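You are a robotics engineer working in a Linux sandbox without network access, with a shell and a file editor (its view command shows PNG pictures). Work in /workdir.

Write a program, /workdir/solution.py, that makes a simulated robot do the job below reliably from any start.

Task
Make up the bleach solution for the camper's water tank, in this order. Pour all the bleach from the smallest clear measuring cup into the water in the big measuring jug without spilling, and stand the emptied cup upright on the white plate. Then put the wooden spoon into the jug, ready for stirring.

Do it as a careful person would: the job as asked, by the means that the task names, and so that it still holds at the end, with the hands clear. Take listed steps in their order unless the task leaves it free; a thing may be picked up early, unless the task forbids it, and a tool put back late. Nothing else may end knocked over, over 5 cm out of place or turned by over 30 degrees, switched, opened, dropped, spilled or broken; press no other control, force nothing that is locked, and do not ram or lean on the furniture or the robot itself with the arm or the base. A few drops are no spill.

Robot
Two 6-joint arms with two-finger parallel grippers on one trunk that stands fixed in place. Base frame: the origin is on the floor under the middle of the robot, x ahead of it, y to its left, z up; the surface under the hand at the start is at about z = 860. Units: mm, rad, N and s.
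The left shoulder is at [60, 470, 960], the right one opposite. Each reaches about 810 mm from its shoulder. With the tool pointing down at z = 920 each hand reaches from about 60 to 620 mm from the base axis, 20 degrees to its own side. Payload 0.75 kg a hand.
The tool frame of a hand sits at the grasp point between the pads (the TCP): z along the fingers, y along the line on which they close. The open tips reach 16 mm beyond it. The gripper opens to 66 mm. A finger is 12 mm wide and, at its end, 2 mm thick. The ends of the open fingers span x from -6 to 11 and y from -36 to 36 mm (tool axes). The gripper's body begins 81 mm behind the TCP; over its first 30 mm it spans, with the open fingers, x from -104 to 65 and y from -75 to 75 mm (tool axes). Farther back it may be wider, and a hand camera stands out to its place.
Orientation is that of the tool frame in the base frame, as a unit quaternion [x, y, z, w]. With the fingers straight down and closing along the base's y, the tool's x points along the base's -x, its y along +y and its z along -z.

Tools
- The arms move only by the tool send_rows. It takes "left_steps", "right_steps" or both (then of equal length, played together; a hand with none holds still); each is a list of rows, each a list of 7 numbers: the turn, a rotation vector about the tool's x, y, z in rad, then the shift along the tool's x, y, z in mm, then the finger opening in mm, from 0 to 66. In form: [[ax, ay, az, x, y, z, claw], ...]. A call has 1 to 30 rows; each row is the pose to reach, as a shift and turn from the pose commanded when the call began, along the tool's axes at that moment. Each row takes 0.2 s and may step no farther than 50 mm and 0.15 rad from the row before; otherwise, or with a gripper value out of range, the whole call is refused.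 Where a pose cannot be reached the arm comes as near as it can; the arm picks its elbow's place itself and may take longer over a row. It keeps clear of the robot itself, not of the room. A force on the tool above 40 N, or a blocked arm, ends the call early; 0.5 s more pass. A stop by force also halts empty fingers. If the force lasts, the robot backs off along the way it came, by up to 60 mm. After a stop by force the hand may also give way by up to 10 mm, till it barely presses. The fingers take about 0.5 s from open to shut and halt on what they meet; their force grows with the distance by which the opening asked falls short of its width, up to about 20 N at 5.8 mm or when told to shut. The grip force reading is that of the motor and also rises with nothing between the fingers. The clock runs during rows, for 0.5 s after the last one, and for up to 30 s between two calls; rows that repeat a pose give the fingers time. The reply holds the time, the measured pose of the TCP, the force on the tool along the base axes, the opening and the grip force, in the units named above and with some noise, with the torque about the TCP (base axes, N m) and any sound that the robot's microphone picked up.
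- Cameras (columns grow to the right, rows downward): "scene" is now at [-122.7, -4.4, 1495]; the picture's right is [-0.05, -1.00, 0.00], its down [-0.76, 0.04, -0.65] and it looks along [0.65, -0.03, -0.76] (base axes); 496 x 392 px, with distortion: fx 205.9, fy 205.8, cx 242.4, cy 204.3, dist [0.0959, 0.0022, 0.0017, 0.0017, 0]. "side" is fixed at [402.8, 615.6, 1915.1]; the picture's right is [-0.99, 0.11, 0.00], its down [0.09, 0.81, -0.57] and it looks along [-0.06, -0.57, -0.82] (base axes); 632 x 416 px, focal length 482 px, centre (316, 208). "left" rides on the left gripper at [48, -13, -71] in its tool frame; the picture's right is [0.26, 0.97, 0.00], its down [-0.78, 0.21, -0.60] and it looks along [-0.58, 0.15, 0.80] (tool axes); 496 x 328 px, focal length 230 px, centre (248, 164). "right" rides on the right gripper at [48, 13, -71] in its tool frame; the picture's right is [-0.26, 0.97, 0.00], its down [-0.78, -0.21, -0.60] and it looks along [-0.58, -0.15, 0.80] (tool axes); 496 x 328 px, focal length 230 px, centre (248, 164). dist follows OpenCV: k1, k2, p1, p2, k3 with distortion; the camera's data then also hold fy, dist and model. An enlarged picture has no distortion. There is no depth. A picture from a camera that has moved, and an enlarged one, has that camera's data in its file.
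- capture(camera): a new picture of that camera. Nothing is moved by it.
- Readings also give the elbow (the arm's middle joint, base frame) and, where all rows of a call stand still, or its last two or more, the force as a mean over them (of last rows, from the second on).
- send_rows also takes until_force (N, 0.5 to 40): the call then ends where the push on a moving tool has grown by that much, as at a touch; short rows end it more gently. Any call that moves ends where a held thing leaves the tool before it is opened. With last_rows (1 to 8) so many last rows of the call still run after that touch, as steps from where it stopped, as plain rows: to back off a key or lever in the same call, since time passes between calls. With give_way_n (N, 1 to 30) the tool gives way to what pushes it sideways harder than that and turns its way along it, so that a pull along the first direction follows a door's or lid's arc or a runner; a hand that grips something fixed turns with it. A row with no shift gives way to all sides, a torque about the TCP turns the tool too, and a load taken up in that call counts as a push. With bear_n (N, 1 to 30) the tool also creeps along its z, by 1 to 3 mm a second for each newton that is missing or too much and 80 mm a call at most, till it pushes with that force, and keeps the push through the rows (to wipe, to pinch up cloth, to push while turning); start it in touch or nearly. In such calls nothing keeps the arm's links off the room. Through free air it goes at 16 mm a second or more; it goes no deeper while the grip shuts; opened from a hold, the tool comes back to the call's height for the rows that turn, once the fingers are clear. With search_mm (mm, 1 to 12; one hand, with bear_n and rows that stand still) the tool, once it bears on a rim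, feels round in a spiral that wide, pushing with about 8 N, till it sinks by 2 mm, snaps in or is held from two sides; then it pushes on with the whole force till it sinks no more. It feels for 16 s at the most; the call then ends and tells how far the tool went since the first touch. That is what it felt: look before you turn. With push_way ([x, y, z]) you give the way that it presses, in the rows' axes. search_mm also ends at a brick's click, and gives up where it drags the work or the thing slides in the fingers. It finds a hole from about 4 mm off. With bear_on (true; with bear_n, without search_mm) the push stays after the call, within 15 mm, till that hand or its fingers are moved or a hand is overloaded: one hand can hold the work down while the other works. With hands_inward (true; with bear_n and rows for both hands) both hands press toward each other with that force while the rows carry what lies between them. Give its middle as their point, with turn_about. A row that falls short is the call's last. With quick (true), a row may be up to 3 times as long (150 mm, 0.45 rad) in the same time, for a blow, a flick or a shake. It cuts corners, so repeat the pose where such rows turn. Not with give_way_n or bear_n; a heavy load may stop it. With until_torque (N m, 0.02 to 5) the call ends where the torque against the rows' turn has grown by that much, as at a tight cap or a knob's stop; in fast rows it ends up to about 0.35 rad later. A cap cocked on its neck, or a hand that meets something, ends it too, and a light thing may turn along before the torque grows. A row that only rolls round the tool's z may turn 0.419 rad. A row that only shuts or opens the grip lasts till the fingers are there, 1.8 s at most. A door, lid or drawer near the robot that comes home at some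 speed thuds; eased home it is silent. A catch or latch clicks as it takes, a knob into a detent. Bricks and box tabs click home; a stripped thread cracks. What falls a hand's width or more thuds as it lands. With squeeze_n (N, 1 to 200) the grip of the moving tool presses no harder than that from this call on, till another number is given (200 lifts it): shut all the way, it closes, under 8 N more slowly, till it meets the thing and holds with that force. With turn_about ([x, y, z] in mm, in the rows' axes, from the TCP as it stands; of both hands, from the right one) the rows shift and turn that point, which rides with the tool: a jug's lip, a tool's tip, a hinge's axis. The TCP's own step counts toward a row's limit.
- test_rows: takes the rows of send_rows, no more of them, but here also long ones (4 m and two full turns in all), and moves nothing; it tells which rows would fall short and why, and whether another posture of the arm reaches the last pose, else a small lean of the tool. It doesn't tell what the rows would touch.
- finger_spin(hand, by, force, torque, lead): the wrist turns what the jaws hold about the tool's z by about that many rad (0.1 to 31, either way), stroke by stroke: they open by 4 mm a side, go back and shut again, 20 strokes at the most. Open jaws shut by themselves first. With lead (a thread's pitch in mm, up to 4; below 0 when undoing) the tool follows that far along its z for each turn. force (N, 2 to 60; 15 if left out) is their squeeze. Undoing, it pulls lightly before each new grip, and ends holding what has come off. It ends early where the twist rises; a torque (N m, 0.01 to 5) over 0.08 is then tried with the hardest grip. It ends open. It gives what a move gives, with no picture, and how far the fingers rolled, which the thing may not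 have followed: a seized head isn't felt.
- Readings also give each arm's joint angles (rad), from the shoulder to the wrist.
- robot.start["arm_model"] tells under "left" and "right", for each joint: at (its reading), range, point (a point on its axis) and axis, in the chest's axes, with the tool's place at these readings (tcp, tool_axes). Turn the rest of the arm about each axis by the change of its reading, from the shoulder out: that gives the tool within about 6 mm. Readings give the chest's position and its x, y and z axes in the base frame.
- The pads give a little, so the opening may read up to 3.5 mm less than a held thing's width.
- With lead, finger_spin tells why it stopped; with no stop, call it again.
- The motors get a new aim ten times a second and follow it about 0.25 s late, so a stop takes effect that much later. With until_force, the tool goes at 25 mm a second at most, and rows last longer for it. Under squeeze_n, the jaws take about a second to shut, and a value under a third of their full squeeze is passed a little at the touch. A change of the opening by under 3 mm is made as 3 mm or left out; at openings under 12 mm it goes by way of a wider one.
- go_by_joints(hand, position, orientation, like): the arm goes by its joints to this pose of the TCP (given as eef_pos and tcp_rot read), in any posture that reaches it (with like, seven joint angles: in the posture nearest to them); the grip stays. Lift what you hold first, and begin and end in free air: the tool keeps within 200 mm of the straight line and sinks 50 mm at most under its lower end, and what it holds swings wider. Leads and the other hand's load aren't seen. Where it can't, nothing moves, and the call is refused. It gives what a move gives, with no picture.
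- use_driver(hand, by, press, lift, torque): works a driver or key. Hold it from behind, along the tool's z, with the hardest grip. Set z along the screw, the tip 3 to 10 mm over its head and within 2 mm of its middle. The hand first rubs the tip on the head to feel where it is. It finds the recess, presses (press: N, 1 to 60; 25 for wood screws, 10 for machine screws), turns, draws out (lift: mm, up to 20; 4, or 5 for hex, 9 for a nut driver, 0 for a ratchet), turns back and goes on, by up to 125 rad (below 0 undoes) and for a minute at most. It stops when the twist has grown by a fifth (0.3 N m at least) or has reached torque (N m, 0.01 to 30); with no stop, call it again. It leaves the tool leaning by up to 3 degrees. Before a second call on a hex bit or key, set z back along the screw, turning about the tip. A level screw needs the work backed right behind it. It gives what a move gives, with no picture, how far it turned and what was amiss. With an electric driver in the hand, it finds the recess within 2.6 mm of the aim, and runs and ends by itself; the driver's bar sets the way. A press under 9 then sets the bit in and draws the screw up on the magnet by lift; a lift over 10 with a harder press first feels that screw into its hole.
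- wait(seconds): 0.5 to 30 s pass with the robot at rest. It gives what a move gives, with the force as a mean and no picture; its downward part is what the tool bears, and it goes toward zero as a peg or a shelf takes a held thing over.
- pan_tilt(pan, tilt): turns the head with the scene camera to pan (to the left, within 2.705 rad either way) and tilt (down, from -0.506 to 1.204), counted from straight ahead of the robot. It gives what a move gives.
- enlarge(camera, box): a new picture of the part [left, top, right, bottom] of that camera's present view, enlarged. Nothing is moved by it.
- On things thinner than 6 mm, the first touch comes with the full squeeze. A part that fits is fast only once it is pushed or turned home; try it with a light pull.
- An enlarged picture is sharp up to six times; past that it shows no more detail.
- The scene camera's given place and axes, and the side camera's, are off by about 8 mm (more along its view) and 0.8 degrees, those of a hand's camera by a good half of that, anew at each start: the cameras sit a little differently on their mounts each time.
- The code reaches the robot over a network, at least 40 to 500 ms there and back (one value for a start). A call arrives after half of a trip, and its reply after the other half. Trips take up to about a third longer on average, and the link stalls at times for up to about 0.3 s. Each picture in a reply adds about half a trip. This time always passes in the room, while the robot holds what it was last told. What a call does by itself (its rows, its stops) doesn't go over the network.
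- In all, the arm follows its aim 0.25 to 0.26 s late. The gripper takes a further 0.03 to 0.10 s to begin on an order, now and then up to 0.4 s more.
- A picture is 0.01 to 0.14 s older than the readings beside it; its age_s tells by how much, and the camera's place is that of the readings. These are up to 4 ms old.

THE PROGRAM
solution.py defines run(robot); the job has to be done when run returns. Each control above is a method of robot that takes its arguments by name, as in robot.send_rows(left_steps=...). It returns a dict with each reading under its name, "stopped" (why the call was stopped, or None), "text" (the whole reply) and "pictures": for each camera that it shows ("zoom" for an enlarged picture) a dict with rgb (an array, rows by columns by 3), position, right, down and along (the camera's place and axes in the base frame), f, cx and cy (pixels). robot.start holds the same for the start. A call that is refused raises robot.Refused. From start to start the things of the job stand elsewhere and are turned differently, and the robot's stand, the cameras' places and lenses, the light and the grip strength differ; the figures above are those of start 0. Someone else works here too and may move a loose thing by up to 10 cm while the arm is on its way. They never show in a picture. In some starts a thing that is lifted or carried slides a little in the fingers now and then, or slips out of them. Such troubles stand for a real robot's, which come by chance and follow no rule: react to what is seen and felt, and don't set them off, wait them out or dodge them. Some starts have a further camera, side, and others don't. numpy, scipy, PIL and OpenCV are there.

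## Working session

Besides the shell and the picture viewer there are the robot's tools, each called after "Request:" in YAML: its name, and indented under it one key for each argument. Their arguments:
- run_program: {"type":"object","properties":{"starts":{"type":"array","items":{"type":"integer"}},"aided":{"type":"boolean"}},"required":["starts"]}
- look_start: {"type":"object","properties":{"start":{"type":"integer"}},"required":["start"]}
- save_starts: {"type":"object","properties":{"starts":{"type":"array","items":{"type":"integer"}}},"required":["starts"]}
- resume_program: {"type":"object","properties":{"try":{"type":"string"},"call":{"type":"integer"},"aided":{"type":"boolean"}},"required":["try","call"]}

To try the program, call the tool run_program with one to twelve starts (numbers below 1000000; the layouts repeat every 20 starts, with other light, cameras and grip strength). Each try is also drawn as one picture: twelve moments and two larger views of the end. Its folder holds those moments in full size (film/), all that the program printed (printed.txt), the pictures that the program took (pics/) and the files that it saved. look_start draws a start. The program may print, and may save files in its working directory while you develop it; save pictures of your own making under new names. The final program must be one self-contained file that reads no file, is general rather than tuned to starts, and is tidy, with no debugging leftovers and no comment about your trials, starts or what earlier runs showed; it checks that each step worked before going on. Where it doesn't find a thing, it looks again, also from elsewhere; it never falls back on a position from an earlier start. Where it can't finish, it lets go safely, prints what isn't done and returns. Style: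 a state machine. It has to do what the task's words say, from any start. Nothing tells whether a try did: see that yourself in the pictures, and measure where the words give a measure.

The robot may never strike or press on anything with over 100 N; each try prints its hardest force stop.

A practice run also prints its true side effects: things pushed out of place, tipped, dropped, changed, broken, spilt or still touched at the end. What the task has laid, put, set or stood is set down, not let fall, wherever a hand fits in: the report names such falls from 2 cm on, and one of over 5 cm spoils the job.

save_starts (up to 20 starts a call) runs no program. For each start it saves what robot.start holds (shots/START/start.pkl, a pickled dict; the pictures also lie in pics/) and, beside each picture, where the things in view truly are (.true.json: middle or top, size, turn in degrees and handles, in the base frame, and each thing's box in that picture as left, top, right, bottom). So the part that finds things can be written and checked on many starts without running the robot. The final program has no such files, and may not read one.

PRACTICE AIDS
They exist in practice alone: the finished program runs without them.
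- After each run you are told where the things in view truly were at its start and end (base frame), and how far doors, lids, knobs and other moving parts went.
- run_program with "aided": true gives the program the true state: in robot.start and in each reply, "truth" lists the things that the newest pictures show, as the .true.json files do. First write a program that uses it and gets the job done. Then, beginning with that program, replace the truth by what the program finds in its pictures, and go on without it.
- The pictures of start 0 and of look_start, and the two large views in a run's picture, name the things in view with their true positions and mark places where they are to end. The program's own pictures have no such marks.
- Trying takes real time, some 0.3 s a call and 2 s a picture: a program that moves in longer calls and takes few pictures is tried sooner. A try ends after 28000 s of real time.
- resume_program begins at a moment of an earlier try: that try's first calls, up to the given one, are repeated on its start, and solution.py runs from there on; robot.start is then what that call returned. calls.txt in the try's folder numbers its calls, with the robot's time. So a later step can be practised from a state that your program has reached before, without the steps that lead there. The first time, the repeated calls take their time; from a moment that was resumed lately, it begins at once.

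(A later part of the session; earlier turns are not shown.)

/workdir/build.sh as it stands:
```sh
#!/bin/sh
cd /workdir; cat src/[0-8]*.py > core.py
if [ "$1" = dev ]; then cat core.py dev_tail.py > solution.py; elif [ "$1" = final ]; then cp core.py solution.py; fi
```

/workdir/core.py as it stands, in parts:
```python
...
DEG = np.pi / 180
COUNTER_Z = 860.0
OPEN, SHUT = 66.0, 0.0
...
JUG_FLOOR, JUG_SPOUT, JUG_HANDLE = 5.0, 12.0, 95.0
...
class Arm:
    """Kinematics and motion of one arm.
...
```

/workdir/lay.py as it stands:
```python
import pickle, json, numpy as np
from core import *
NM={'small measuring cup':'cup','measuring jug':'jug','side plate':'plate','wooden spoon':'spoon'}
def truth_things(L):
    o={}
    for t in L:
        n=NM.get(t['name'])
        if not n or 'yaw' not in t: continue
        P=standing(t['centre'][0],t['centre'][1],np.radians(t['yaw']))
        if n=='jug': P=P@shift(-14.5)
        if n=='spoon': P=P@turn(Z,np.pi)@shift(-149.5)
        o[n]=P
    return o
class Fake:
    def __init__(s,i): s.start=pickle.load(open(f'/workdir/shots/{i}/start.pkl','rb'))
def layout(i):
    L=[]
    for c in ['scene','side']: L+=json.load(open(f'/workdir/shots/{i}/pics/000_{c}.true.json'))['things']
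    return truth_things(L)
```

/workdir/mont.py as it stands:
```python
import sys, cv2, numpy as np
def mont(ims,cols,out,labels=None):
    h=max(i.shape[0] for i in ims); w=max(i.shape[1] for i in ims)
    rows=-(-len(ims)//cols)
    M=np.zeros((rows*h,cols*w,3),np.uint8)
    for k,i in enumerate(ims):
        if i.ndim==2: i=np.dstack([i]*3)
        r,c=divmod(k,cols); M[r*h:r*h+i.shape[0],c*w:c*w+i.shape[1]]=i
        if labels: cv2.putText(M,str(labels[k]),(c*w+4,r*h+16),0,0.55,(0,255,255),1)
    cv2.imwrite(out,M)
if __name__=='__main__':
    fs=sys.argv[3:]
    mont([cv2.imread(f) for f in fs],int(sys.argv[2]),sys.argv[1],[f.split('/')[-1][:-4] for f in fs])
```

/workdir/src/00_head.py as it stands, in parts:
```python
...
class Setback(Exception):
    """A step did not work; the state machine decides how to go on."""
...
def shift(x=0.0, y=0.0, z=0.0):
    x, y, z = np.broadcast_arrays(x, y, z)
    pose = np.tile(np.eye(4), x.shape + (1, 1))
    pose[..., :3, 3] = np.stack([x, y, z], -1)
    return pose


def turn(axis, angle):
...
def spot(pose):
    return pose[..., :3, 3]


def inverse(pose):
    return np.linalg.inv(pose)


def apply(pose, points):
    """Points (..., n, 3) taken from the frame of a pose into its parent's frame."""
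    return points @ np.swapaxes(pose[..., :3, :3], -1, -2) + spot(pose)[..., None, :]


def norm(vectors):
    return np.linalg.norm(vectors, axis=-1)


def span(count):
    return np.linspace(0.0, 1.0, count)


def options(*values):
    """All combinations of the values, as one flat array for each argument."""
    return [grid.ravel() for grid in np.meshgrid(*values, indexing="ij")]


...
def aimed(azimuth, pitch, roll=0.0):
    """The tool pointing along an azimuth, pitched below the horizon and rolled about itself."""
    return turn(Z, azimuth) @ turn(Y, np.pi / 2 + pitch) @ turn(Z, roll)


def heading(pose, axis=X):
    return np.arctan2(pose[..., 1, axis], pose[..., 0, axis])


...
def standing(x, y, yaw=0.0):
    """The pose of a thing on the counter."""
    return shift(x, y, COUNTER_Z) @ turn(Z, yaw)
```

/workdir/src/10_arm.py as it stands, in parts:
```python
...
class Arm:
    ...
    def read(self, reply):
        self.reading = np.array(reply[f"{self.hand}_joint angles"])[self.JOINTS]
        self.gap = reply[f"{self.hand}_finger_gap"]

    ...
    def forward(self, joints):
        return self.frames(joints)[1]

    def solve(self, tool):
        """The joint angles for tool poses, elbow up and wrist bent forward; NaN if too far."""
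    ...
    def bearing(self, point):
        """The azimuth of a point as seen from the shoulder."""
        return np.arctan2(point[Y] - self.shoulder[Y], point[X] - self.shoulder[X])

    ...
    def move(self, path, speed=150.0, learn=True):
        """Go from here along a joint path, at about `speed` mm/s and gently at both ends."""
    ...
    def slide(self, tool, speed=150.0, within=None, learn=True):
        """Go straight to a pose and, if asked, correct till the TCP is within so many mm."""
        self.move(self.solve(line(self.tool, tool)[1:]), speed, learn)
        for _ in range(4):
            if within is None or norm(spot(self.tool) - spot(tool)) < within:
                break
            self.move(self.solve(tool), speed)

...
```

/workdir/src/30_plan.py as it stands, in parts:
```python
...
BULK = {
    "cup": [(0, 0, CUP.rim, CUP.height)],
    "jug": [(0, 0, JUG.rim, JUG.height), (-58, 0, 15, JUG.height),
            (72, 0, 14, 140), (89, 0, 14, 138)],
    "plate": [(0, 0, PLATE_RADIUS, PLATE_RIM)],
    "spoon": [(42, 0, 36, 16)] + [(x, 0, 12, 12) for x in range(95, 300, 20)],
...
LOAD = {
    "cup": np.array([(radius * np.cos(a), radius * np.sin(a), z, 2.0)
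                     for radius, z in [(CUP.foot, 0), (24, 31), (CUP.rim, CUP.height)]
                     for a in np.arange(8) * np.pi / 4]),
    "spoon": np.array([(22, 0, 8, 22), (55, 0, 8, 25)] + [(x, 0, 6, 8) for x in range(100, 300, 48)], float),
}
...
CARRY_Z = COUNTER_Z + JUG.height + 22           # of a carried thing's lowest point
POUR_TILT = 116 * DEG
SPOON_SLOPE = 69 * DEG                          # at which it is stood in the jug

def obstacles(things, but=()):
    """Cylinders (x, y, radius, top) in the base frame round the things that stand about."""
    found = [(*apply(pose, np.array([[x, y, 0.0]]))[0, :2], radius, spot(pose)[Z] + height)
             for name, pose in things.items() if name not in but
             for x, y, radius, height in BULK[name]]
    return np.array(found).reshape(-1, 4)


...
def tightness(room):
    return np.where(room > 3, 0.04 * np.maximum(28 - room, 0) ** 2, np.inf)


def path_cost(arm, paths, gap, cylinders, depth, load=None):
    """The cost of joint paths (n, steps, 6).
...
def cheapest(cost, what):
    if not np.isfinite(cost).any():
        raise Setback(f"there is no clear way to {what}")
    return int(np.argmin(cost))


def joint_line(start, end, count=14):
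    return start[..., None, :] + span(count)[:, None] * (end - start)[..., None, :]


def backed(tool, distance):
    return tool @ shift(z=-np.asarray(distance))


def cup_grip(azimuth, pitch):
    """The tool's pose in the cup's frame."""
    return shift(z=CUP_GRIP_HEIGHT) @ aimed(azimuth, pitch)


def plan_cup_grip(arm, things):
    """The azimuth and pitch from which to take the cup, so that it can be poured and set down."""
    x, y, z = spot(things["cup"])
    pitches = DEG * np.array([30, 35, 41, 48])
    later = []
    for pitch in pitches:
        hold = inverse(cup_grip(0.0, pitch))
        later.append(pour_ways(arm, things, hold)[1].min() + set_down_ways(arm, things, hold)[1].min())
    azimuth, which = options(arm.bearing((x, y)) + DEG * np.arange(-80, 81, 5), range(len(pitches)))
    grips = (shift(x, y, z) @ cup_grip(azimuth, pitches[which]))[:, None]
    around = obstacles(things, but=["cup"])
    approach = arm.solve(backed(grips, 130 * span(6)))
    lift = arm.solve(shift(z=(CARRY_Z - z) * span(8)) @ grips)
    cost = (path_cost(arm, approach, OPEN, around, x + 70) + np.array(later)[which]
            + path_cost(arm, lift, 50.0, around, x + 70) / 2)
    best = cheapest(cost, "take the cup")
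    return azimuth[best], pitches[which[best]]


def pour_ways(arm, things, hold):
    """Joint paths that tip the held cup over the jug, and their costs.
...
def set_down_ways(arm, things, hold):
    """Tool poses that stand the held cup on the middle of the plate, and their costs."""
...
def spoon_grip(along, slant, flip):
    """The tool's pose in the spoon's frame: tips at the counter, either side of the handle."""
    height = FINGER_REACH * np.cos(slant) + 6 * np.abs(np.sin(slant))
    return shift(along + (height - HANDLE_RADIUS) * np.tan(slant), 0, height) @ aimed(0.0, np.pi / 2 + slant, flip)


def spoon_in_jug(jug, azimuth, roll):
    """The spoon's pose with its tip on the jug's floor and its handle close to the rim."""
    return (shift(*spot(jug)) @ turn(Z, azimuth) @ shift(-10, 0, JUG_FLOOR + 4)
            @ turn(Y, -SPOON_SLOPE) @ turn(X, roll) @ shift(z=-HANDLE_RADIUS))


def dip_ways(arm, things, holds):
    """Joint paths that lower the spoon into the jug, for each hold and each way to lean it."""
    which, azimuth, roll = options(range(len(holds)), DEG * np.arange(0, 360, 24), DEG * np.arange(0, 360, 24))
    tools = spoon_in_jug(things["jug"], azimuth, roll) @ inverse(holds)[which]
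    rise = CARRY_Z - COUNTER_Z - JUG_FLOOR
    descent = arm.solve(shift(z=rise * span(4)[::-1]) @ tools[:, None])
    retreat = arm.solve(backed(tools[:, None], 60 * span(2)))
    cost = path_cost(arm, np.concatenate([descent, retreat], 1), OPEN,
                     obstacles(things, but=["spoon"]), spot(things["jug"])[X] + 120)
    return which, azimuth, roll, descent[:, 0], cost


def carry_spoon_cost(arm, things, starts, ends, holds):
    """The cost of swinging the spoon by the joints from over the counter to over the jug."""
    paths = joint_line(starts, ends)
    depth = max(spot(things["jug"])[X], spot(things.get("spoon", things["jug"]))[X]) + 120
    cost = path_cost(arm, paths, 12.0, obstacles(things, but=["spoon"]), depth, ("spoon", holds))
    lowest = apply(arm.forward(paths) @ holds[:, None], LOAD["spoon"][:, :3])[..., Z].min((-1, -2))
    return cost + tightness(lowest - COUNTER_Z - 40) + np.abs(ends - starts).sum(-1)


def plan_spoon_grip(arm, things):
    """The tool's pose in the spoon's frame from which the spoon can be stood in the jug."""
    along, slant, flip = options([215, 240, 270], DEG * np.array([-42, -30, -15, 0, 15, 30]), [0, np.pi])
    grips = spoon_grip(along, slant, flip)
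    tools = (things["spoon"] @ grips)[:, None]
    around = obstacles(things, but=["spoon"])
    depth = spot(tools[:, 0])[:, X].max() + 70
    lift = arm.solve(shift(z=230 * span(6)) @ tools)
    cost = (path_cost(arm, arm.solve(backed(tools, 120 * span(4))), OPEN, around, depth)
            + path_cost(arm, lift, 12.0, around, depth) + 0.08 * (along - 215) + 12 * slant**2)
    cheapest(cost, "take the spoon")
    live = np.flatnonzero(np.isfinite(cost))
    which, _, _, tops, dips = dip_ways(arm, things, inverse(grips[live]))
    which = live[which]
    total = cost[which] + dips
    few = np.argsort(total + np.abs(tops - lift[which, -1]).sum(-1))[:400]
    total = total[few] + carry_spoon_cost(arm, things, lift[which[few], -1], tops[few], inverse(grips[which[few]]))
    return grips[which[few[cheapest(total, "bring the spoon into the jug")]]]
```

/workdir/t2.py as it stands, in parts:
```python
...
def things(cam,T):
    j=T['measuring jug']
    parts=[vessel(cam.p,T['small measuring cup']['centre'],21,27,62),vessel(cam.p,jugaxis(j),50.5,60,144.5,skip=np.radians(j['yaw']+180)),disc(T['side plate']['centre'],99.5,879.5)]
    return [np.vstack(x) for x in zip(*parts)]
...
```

```bash
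cd /workdir/src; python3 - <<'E'
s=open('30_plan.py').read()
a=s.index('def plan_spoon_grip')
s=s[:a]+'''def spoon_grip_ways(arm, things, places):
    """Grips at those places along the handle, the joints after lifting, and their costs."""
    along, slant, flip = options(places, DEG * np.array([-42, -30, -15, 0, 15, 30]), [0, np.pi])
    grips = spoon_grip(along, slant, flip)
    tools = (things["spoon"] @ grips)[:, None]
    around = obstacles(things, but=["spoon"])
    depth = spot(things["spoon"] @ shift(np.mean(places)))[X] + 100
    lift = arm.solve(shift(z=np.append(0, 40 + 180 * span(5))) @ tools)
    cost = (path_cost(arm, arm.solve(backed(tools, STANDOFFS[0] * span(4))), SPOON_GAP, around, depth)
            + path_cost(arm, lift[:, :2], SPOON_GAP, around, depth) + 0.08 * (along - places[0]) + 12 * slant**2)
    return grips, lift, cost


def plan_spoon_grip(arm, things):
    """The grip, in the spoon's frame, from which it can be stood in the jug, and its cost."""
    grips, lift, cost = spoon_grip_ways(arm, things, [205, 235, 268])
    cost += path_cost(arm, lift, SPOON_GAP, obstacles(things, but=["spoon"]), np.inf) / 2
    live = np.flatnonzero(np.isfinite(cost))
    if not len(live):
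        return None, np.inf
    which, _, _, tops, dips = dip_ways(arm, things, inverse(grips[live]))
    which = live[which]
    total = cost[which] + dips
    few = np.argsort(total + np.abs(tops - lift[which, -1]).sum(-1))[:300]
    total = total[few] + carry_spoon_cost(arm, things, lift[which[few], -1], tops[few], inverse(grips[which[few]]))
    return grips[which[few[np.argmin(total)]]], total.min()


def spoon_moves(arm, things, holds, goals):
    """Joint paths that carry the spoon low over the counter to goal poses, and their costs."""
    start = things["spoon"] @ shift(SPOON_BALANCE)
    goals = (goals @ shift(SPOON_BALANCE))[:, None]
    part = span(10)
    swing = np.angle(np.exp(1j * (heading(goals) - heading(start))))
    places = spot(start) + part[:, None] * (spot(goals) - spot(start))
    spoons = standing(places[..., X], places[..., Y], heading(start) + part * swing) @ shift(-SPOON_BALANCE, 0, 35)
    paths = arm.solve(spoons @ inverse(holds)[:, None])
    depth = apply(things["spoon"], LOAD["spoon"][:, :3])[:, X].max() - 30
    cost = path_cost(arm, paths, SPOON_GAP, obstacles(things, but=["spoon"]), depth, ("spoon", holds))
    return paths, cost + 3 * np.abs(swing[:, 0]) + 0.03 * norm(spot(goals[:, 0]) - spot(start))


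def plan_spoon_fetch(arm, things, is_bare):
    """A grip and a new place on the counter for a spoon that lies too awkwardly to be used."""
    grips, _, cost = spoon_grip_ways(arm, things, [105, 135, 165, 200, 240])
    cheapest(cost, "take the spoon")
    live = np.argsort(cost)[:min(8, np.isfinite(cost).sum())]
    x, y, _ = spot(things["spoon"] @ shift(SPOON_BALANCE))
    dx, dy, yaw = options(np.arange(-200, 41, 40), np.arange(-120, 161, 40), DEG * np.arange(0, 360, 30))
    goals = standing(x + dx, y + dy, yaw) @ shift(-SPOON_BALANCE)
    goals = goals[is_bare(goals)]
    which, goal = options(live, np.arange(len(goals)))
    total = cost[which] + spoon_moves(arm, things, inverse(grips[which]), goals[goal])[1]
    best, least, tried = None, np.inf, set()
    for index in np.argsort(total):
        if total[index] + 8 >= least or len(tried) == 60:
            break
        if goal[index] not in tried:
            tried.add(goal[index])
            whole = total[index] + plan_spoon_grip(arm, {**things, "spoon": goals[goal[index]]})[1]
            if whole < least:
                best, least = index, whole
    if best is None:
        raise Setback("there is no bare place to which the spoon can be fetched")
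    return grips[which[best]], goals[goal[best]]


def plan_travel(arm, things, goal):
    """A joint path for the empty hand to a tool pose, over the things where they are in the way."""
    def raised(tool):
        inward = (arm.shoulder - spot(tool)) * [1, 1, 0]
        rise, pull = options([0, 70, 140, 220], [0, 0.12, 0.25])
        steps = span(5)[:, None] * (np.outer(pull, inward) + np.outer(rise, [0, 0, 1]))[:, None]
        return arm.solve(shift(*np.moveaxis(steps, -1, 0)) @ tool)

    out, back = raised(arm.tool), raised(goal)[:, ::-1]
    first, last = options(np.arange(len(out)), np.arange(len(back)))
    paths = np.concatenate([out[first], joint_line(out[first, -1], back[last, 0]), back[last]], 1)
    cost = (path_cost(arm, paths[:, 3:], arm.claw, obstacles(things), spot(goal)[X] + 120)
            + 0.01 * norm(np.diff(spot(arm.forward(paths)), axis=1)).sum(1))
    return paths[cheapest(cost + np.where(np.isfinite(paths).all((1, 2)), 0, np.inf), "move the hand")]


def plan_viewpoint(arm, things, target, attempt):
    """A tool pose high above the things from which the hand's camera sees a point."""
    aside, pitch, height = options(DEG * np.arange(-60, 61, 15), DEG * np.array([55, 65, 75, 85]), [230, 270])
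    tools = aimed(arm.bearing(target) + aside, pitch)
    gaze = tools[:, :3, :3] @ [-0.08, 0, 1]
    tools[:, :3, 3] = target + gaze * (height / gaze[:, Z])[:, None]
    wish = DEG * [0, 45, -45][attempt % 3]
    cost = (path_cost(arm, arm.solve(tools)[:, None], OPEN, obstacles(things) + [0, 0, 30, 30], target[X] + 70)
            + 4 * np.abs(aside - wish) + 6 * np.abs(pitch - 72 * DEG) + 0.01 * height)
    return tools[cheapest(cost, "look from above")]

'''
s=s.replace('''SPOON_SLOPE = 69''','''STANDOFFS = (115.0, 50.0)                       # from which a thing is looked at before a grip
SPOON_GAP = 44.0                                # the opening round the handle
SPOON_BALANCE = 125.0                           # from the tip of the bowl
SPOON_SLOPE = 69''').replace('backed(grips, 130 * span(6))','backed(grips, STANDOFFS[0] * span(6))')
s=s.replace('''descent, retreat], 1), OPEN,''','''descent, retreat], 1), SPOON_GAP,''')
open('30_plan.py','w').write(s)
E
cat > 20_sight.py <<'E'

# ---------------------------------------------------------------------------- sight

def camera_pose(picture):
    pose = shift(*picture["position"])
    axes = np.array([picture["right"], picture["down"], picture["along"]]).T
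    pose[:3, :3] = Rotation.from_matrix(axes).as_matrix()
    return pose


class Sight:
    def __init__(self, robot, arms):
        self.robot, self.arms = robot, arms
        self.things = {}
        self.lenses = dict(robot.start["pictures"])
        self.mounts = {arm.hand: inverse(arm.forward(arm.reading)) @ camera_pose(self.lenses[arm.hand]) for arm in arms}

    def turn_head(self, pan, tilt):
        self.robot.pan_tilt(pan=pan, tilt=tilt)
        self.lenses["scene"] = self.robot.capture(camera="scene")["pictures"]["scene"]

    def picture(self, arm, points):
        """An enlarged picture, by an arm's camera or else the head's, that just holds the points."""
        camera = arm.hand if arm else "scene"
        lens = self.lenses[camera]
        pose = arm.forward(arm.reading) @ self.mounts[camera] if arm else camera_pose(lens)
        seen = apply(inverse(pose), points)
        rays = seen[:, :2] / np.maximum(seen[:, 2:], 10)
        rays *= 1 + lens.get("dist", [0])[0] * np.minimum(norm(rays), 1.5)[:, None] ** 2
        pixels = rays * lens["f"] + [lens["cx"], lens["cy"]]
        size = np.array(lens["rgb"].shape[1::-1])
        low, high = np.clip(pixels.min(0), 0, size), np.clip(pixels.max(0), 0, size)
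        half = size / 2 * np.clip(((high - low) / size).max(), 1 / 6, 1)
        middle = np.clip((low + high) / 2, half, size - half)
        box = np.round(np.append(middle - half, middle + half)).astype(int)
        return self.robot.enlarge(camera=camera, box=box.tolist())["pictures"]["zoom"]

E
cat > 40_job.py <<'E'

# ---------------------------------------------------------------------------- the job

class Job:
    """The state machine: each state is a method that does one step and returns the next state."""

    def __init__(self, robot):
        self.robot = robot
        self.right, self.left = Arm(robot, "right"), Arm(robot, "left")
        self.sight = Sight(robot, [self.right, self.left])
        self.things = self.sight.things
        self.hold = None

    def run(self):
        state = self.prepare
        while state:
            state = state()

    def park_pose(self, arm):
        return shift(arm.shoulder[X] + 240, arm.shoulder[Y], COUNTER_Z + 320) @ aimed(0.0, np.pi / 2)

    def travel(self, arm, tool):
        arm.move(plan_travel(arm, self.things, tool), speed=220)

    def prepare(self):
        for arm in (self.right, self.left):
            arm.swing(arm.solve(self.park_pose(arm)))
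        self.sight.turn_head(0.0, 0.75)
        self.sight.survey()
        return self.take_cup

    def take_cup(self):
        arm = self.right
        self.travel(arm, plan_viewpoint(arm, self.things, spot(self.things["cup"]), 0))
        self.sight.look(["cup", "jug", "plate"], arm)
        azimuth, pitch = plan_cup_grip(arm, self.things)
        grip = lambda: shift(*spot(self.things["cup"])) @ cup_grip(azimuth, pitch)
        self.travel(arm, backed(grip(), STANDOFFS[0]))
        self.sight.look(["cup", "jug"], arm)
        arm.slide(backed(grip(), STANDOFFS[1]), speed=100)
        self.sight.look(["cup"], arm)
        arm.slide(grip(), speed=60, within=2.5)
        self.sight.look(["cup"], arm)
        arm.grip(SHUT)
        self.hold = inverse(arm.tool) @ shift(*spot(self.things.pop("cup"))) @ turn(Z, azimuth)
        self.sight.look_held("cup", arm, self.hold)
        return self.pour

    def pour(self):
        arm = self.right
        arm.slide(shift(z=CARRY_Z + 5 - spot(arm.tool @ self.hold)[Z]) @ arm.tool, speed=100)
        self.sight.look(["jug"])
        paths, cost = pour_ways(arm, self.things, self.hold)
        path = paths[cheapest(cost, "pour")]
        arm.slide(arm.forward(path[0]), speed=120, within=5)
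        self.sight.look(["jug"])
        self.sight.look_held("cup", arm, self.hold)
        for part in np.array_split(path[1:], 3):
            arm.move(part, speed=100)
            self.sight.look_held("cup", arm, self.hold)
        self.robot.wait(seconds=2.0)
        arm.move(path[::-1], speed=200)
        return self.set_cup

    def set_cup(self):
        arm = self.right
        self.sight.look(["plate"])
        tools, cost = set_down_ways(arm, self.things, self.hold)
        tool = tools[cheapest(cost, "set the cup down")]
        arm.slide(shift(z=CARRY_Z - COUNTER_Z) @ tool)
        arm.slide(shift(z=35) @ tool)
        self.sight.look(["plate"])
        self.sight.look_held("cup", arm, self.hold)
        arm.slide(shift(z=-3) @ tool, speed=50, learn=False)
        self.sight.look_held("cup", arm, self.hold)
        arm.grip(OPEN)
        self.things["cup"] = tool @ self.hold
        arm.slide(backed(arm.tool, 90), speed=100)
        self.sight.look(["cup"], arm)
        self.travel(arm, plan_viewpoint(arm, self.things, spot(self.things["cup"]), 0))
        self.sight.look(["cup", "plate"], arm)
        self.travel(arm, self.park_pose(arm))
        self.sight.look(["cup", "plate"])
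        return self.take_spoon

    def take_spoon(self):
        arm = self.left
        self.travel(arm, plan_viewpoint(arm, self.things, spot(self.things["spoon"] @ shift(150)), 0))
        self.sight.look(["spoon", "jug"], arm)
        grip, cost = plan_spoon_grip(arm, self.things)
        self.goal = None
        if cost > 45:
            grip, self.goal = plan_spoon_fetch(arm, self.things, self.sight.is_bare)
        arm.claw = SPOON_GAP
        self.travel(arm, backed(self.things["spoon"] @ grip, STANDOFFS[0]))
        self.sight.look(["spoon"], arm)
        arm.slide(backed(self.things["spoon"] @ grip, STANDOFFS[1]), speed=100)
        self.sight.look(["spoon"], arm)
        arm.slide(shift(z=-4) @ self.things["spoon"] @ grip, speed=50, learn=False)
        self.sight.look(["spoon"], arm)
        arm.grip(SHUT)
        self.hold = inverse(grip)
        return self.dip_spoon if self.goal is None else self.fetch_spoon

    def fetch_spoon(self):
        arm = self.left
        paths, cost = spoon_moves(arm, self.things, self.hold[None], self.goal[None])
        arm.move(paths[0], speed=120)
        arm.slide(self.goal @ inverse(self.hold), speed=50, learn=False)
        arm.grip(SPOON_GAP)
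        self.things["spoon"] = self.goal
        arm.slide(backed(arm.tool, 60))
        return self.take_spoon

    def dip_spoon(self):
        arm = self.left
        arm.slide(shift(z=220) @ arm.tool)
        self.sight.look_held("spoon", arm, self.hold)
        _, azimuth, roll, tops, cost = dip_ways(arm, self.things, self.hold[None])
        cost += carry_spoon_cost(arm, self.things, arm.joints, tops, np.broadcast_to(self.hold, cost.shape + (4, 4)))
        best = cheapest(cost, "bring the spoon over the jug")
        arm.move(joint_line(arm.joints, tops[best]), speed=180)
        self.sight.look(["jug"])
        self.sight.look_held("spoon", arm, self.hold)
        tool = spoon_in_jug(self.things["jug"], azimuth[best], roll[best]) @ inverse(self.hold)
        arm.slide(shift(z=CARRY_Z - COUNTER_Z - JUG_FLOOR) @ tool, within=4)
        arm.slide(tool, speed=80, learn=False)
        self.sight.look_held("spoon", arm, self.hold)
        arm.grip(SPOON_GAP)
        arm.slide(backed(arm.tool, 60), speed=80)
        self.things.pop("spoon")
        self.travel(arm, self.park_pose(arm))
        self.sight.look(["jug"])
        return None


def run(robot):
    Job(robot).run()
E
cd ..; cat > dev_tail.py <<'E'

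# ---- development only
import pickle, traceback, sys, time
NM={'small measuring cup':'cup','measuring jug':'jug','side plate':'plate','wooden spoon':'spoon'}
class Rec:
    def __init__(s,robot):
        s._r=robot;s.start=robot.start;s.Refused=robot.Refused;s.log=[];s.truth={};s.note='';s.see(robot.start);s.job=None
    def see(s,r):
        for t in r.get('truth',[]):
            if t['name'] in NM: s.truth[NM[t['name']]]=t
    def __getattr__(s,n):
        f=getattr(s._r,n)
        def g(**k):
            fr=sys._getframe(1);st=[]
            while fr: st.append(fr.f_code.co_name);fr=fr.f_back
            r=f(**k);s.see(r)
            J=s.job
            s.log.append(dict(call=n,args=k,reply=r,stack=st[:st.index('run')][::-1] if 'run' in st else st,note=s.note,
               hold=None if J is None or J.hold is None else J.hold.copy(),things=None if J is None else dict(J.things),
               readings=None if J is None else {a.hand:a.reading.copy() for a in (J.right,J.left)},
               offsets=None if J is None else {a.hand:a.offset.copy() for a in (J.right,J.left)},truth=dict(s.truth)))
            return r
        return g
def truth_pose(n,t):
    P=shift(t['centre'][0],t['centre'][1],t['foot_top_z'][0])@turn(Z,np.radians(t.get('yaw',0)))
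    if n=='jug': P=P@shift(-14.5)
    if n=='spoon': P=P@turn(Z,np.pi)@shift(-149.5)
    return P
def ball(P,r): return (P[:,None]+r*np.vstack([np.eye(3),-np.eye(3)])).reshape(-1,3)
def corners(n,pose,m):
    return np.vstack([ball(apply(pose,np.array([[x,y,0],[x,y,h]],float)),r*0+m)+d for x,y,r,h in BULK[n] for d in ([r,0,0],[-r,0,0],[0,r,0],[0,-r,0])])
class AidedSight(Sight):
    def upd(s,names):
        for n in names:
            if n in s.robot.truth and 'foot_top_z' in s.robot.truth[n]: s.things[n]=truth_pose(n,s.robot.truth[n])
    def survey(s):
        s.robot.note='survey'
        for y0,y1 in((-560,130),(-130,560)):
            s.picture(None,np.array([[x,y,z] for x in(230,760) for y in(y0,y1) for z in(860,900)],float))
        s.upd(BULK)
    def look(s,names,arm=None):
        s.robot.note=('look',names,arm and arm.hand)
        P=np.vstack([corners(n,s.things[n],70) for n in names])
        s.picture(None,P)
        if arm: s.picture(arm,np.vstack([P,apply(arm.tool,np.array([[0,-50,0],[0,50,0.]]))]))
        s.upd(names)
    def look_held(s,name,arm,hold):
        s.robot.note=('held',name,arm.hand)
        P=corners(name,arm.tool@hold,50)
        s.picture(None,P);s.picture(arm,P)
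    def is_bare(s,goals):
        P=apply(goals,LOAD['spoon'][:,:3]);x0=min(spot(s.things['jug'])[0],spot(s.things['plate'])[0])-40
        return (P[...,0].min(1)>x0)&(P[...,0].max(1)<x0+170)
AIDED_SIGHT=True
def run(robot):
    global Sight
    rec=Rec(robot)
    if AIDED_SIGHT: Sight=AidedSight
    t0=time.process_time()
    try:
        rec.job=Job(rec);rec.job.run()
    except Exception: print(traceback.format_exc()[-700:])
    print('cpu %.0f s'%(time.process_time()-t0))
    pickle.dump((robot.start,rec.log),open('log.pkl','wb'))
E
./build.sh dev; cat > t4.py <<'E'
from lay import *
import time
np.set_printoptions(suppress=True,linewidth=200,precision=2)
for i in range(20):
    f=Fake(i);R=Arm(f,'right');Lf=Arm(f,'left');T=layout(i);t1=time.time();T['cup']=T['plate']
    g,c=plan_spoon_grip(Lf,T);s=f'{i} {c:.0f}'
    def bare(goals):
        P=apply(goals,LOAD['spoon'][:,:3]);x0=min(spot(T['jug'])[0],spot(T['plate'])[0])-40
        return (P[...,0].min(1)>x0)&(P[...,0].max(1)<x0+170)
    if c>45:
        g,goal=plan_spoon_fetch(Lf,T,bare);s+=f' fetch to {spot(goal)} {heading(goal)/DEG:.0f}'
    s+=f" | spoon {spot(g)[0]:.0f} slant {np.arcsin(-g[0,2])/DEG:.0f} flip {int(g[1,1]<0)}"
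    for n,a in(('cup',R),('spoon',Lf)): plan_travel(a,T,plan_viewpoint(a,T,spot(layout(i)[n]),0))
    print(s,f'{time.time()-t1:.1f}s')
E
python3 t4.py
```

```text
0 4 | spoon 205 slant -0 flip 1 0.1s
1 6 | spoon 208 slant 15 flip 1 0.1s
2 6 | spoon 208 slant 15 flip 0 0.1s
3 9 | spoon 205 slant -0 flip 0 0.2s
4 7 | spoon 211 slant 30 flip 1 0.1s
5 inf fetch to [532.45 126.57 860.  ] 90 | spoon 102 slant -15 flip 0 1.5s
6 10 | spoon 205 slant -0 flip 0 0.1s
7 8 | spoon 205 slant -0 flip 0 0.1s
8 5 | spoon 205 slant -0 flip 1 0.2s
9 inf fetch to [539.59 256.86 860.  ] 90 | spoon 99 slant -30 flip 0 0.3s
10 6 | spoon 205 slant -0 flip 1 0.1s
11 6 | spoon 208 slant 15 flip 0 0.1s
12 6 | spoon 208 slant 15 flip 0 0.1s
13 7 | spoon 205 slant -0 flip 1 0.1s
14 6 | spoon 205 slant -0 flip 1 0.2s
15 64 fetch to [493.13  39.49 860.  ] 90 | spoon 105 slant -0 flip 0 0.1s
16 6 | spoon 205 slant -0 flip 1 0.2s
17 nan | spoon 226 slant -42 flip 1 0.1s
18 8 | spoon 238 slant 15 flip 1 0.1s
19 13 | spoon 202 slant -15 flip 0 0.1s
```

```bash
cd /workdir; python3 - <<'E'
s=open('src/30_plan.py').read()
s=s.replace('''    return cost + tightness(lowest - COUNTER_Z - 40) + np.abs(ends - starts).sum(-1)''','''    return cost + tightness(lowest - COUNTER_Z - 40) + np.nansum(np.abs(ends - starts), -1)''')
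s=s.replace('''+ 0.01 * norm(np.diff(spot(arm.forward(paths)), axis=1)).sum(1))
    return paths[cheapest(cost + np.where(np.isfinite(paths).all((1, 2)), 0, np.inf), "move the hand")]''','''+ 0.01 * norm(np.diff(spot(arm.forward(paths)), axis=1)).sum(1))
    return paths[cheapest(np.nan_to_num(cost, nan=np.inf, posinf=np.inf), "move the hand")]''')
open('src/30_plan.py','w').write(s)
E
./build.sh dev
```

```text
(no output)
```

Request:
run_program:
  starts: [0,1]
  aided: true

```text
start 0: the program ran to its end; ended at 106 s after 87 calls; force stops 0; side effects: none; picture: runs/004_start0/film.png
truly, at the start (base frame, mm): small measuring cup middle [387.0, -285.0, 891.0], turned -151.0 degrees; measuring jug middle [438.0, -99.0, 932.0], turned 75.0 degrees; side plate middle [480.0, -435.0, 870.0], turned -90.0 degrees; wooden spoon middle [415.0, 174.0, 868.0], turned -76.0 degrees; outer sink cupboard door turn button middle [297.0, 551.0, 777.0], turned to 0.0 degrees (shut 0.0, open 90.0); inner sink cupboard door turn button middle [297.0, 379.0, 777.0], turned to 0.0 degrees (shut 0.0, open 90.0); pump cupboard door turn button middle [296.0, -134.0, 777.0], turned to 0.0 degrees (shut 0.0, open 90.0); tank cupboard door turn button middle [296.0, -306.0, 777.0], turned to 0.0 degrees (shut 0.0, open 90.0)
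truly, at the end (base frame, mm): small measuring cup middle [476.0, -439.0, 897.0], turned -136.0 degrees; measuring jug middle [438.0, -99.0, 932.0], turned 75.0 degrees; side plate middle [480.0, -435.0, 870.0], turned -90.0 degrees; wooden spoon middle [428.0, -74.0, 988.0], turned -80.0 degrees; sponge middle [380.0, -650.0, 876.0]; outer sink cupboard door turn button middle [297.0, 551.0, 777.0], turned to 0.0 degrees (shut 0.0, open 90.0); inner sink cupboard door turn button middle [297.0, 379.0, 777.0], turned to 0.0 degrees (shut 0.0, open 90.0); tank cupboard door turn button middle [296.0, -306.0, 777.0], turned to 0.0 degrees (shut 0.0, open 90.0)
truly, parts that move: outer sink cupboard door turn button turns from 0 (shut) to 90 (open) degrees: 0 at the start, 0 to 0 on the way, 0 at the end; inner sink cupboard door turn button turns from 0 (shut) to 90 (open) degrees: 0 at the start, 0 to 0 on the way, 0 at the end; pump cupboard door turn button turns from 0 (shut) to 90 (open) degrees: 0 at the start, 0 to 0 on the way, 0 at the end; tank cupboard door turn button turns from 0 (shut) to 90 (open) degrees: 0 at the start, 0 to 0 on the way, 0 at the end; inner sink cupboard door turns from 0 (shut) to 110 (open) degrees: 0 at the start, 0 to 0 on the way, 0 at the end
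cpu 2 s

start 1: the program ran to its end; ended at 116 s after 88 calls; force stops 0; side effects: none; picture: runs/004_start1/film.png
truly, at the start (base frame, mm): small measuring cup middle [506.0, -199.0, 891.0], turned 95.0 degrees; measuring jug middle [576.0, 34.0, 932.0], turned 173.0 degrees; side plate middle [579.0, -362.0, 870.0], turned 165.0 degrees; wooden spoon middle [500.0, 317.0, 868.0], turned -49.0 degrees; sponge middle [430.0, -600.0, 876.0]; inner sink cupboard door turn button middle [347.0, 429.0, 777.0], turned to 0.0 degrees (shut 0.0, open 90.0); outer sink cupboard door turn button middle [347.0, 601.0, 777.0], turned to 0.0 degrees (shut 0.0, open 90.0); tank cupboard door turn button middle [347.0, -256.0, 777.0], turned to 0.0 degrees (shut 0.0, open 90.0)
truly, at the end (base frame, mm): small measuring cup middle [580.0, -362.0, 897.0], turned 141.0 degrees; measuring jug middle [575.0, 34.0, 932.0], turned 173.0 degrees; side plate middle [579.0, -362.0, 870.0], turned 165.0 degrees; wooden spoon middle [549.0, 39.0, 992.0], turned -8.0 degrees; sponge middle [430.0, -600.0, 876.0]; inner sink cupboard door turn button middle [347.0, 429.0, 777.0], turned to 0.0 degrees (shut 0.0, open 90.0); outer sink cupboard door turn button middle [347.0, 601.0, 777.0], turned to 0.0 degrees (shut 0.0, open 90.0)
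truly, parts that move: inner sink cupboard door turn button turns from 0 (shut) to 90 (open) degrees: 0 at the start, 0 to 0 on the way, 0 at the end; outer sink cupboard door turn button turns from 0 (shut) to 90 (open) degrees: 0 at the start, 0 to 0 on the way, 0 at the end; tank cupboard door turn button turns from 0 (shut) to 90 (open) degrees: 0 at the start, 0 to 0 on the way, 0 at the end; pump cupboard door turn button turns from 0 (shut) to 90 (open) degrees: 0 at the start, 0 to 0 on the way, 0 at the end; tank test button slides from 0 (shut) to 4 (open) mm: -0 at the start, -0 to -0 on the way, -0 at the end; battery switch turns from 0 (shut) to 90 (open) degrees: 90 at the start, 90 to 90 on the way, 90 at the end; water pump switch turns from 0 (shut) to 50 (open) degrees: -0 at the start, -0 to -0 on the way, -0 at the end; light switch turns from 0 (shut) to 50 (open) degrees: -0 at the start, -0 to -0 on the way, -0 at the end
cpu 2 s
```

View /workdir/runs/004_start1/film.png

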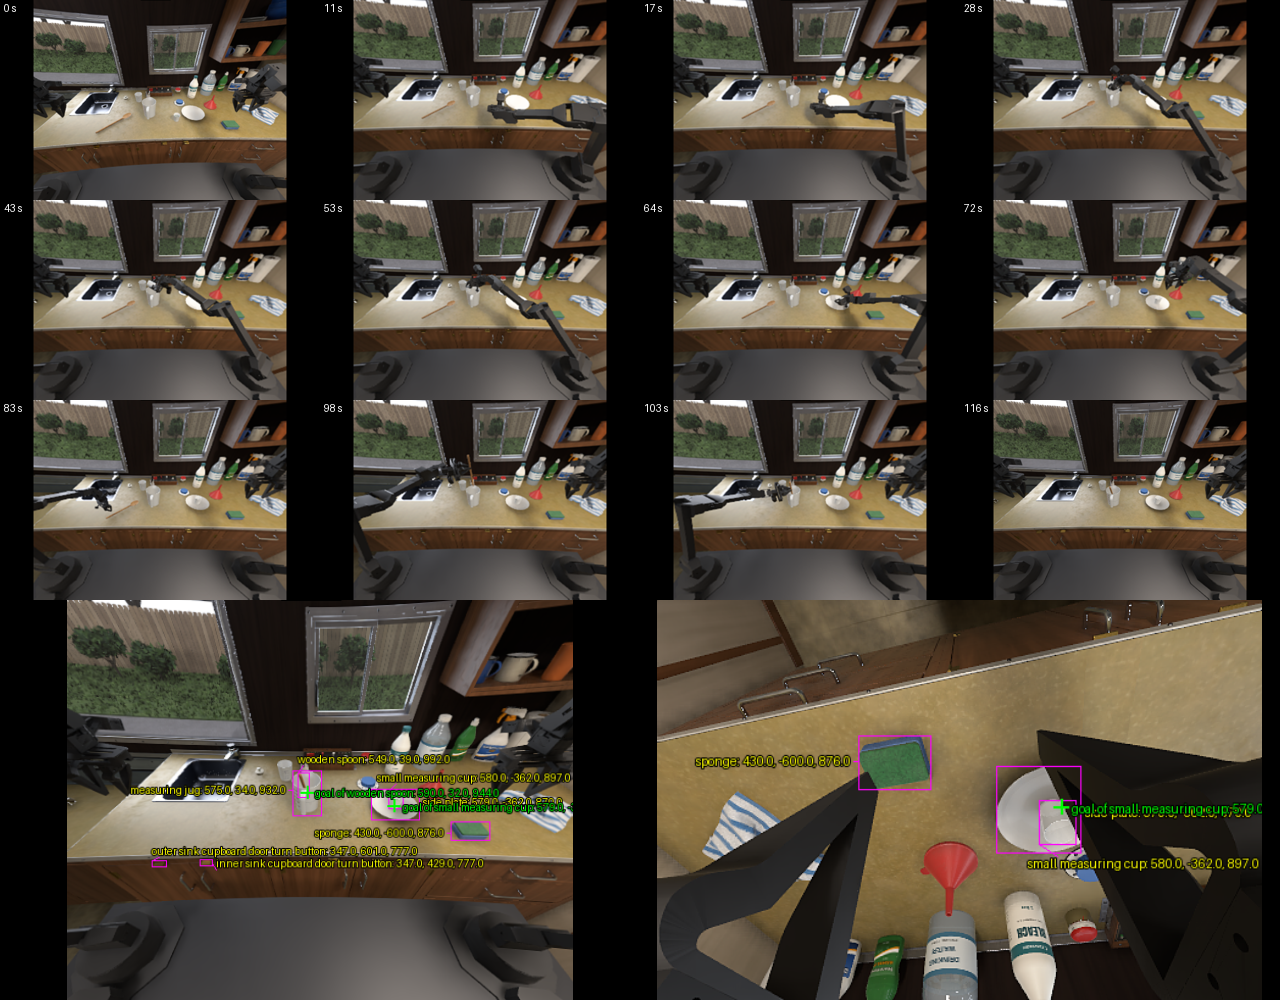

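```bash
cd /workdir; cat > lg.py <<'E'
import pickle,sys,numpy as np,cv2
from mont import mont
def load(d): return pickle.load(open(f'/workdir/runs/{d}/log.pkl','rb'))
def pics(d,out='pics/a.png',cols=6,sc=0.66,sel=None):
    st,L=load(d);ims=[];lb=[]
    for i,l in enumerate(L):
        for p in l['reply'].get('pictures',{}).values():
            if sel is None or sel(i,l):
                ims.append(cv2.resize(p['rgb'][:,:,::-1],None,fx=sc,fy=sc,interpolation=cv2.INTER_AREA));lb.append(f"{i} {l['stack'][0] if l['stack'] else ''}")
    mont(ims,cols,out,lb)
if __name__=='__main__': pics(sys.argv[1])
E
python3 lg.py 004_start1
```

```text
(no output)
```

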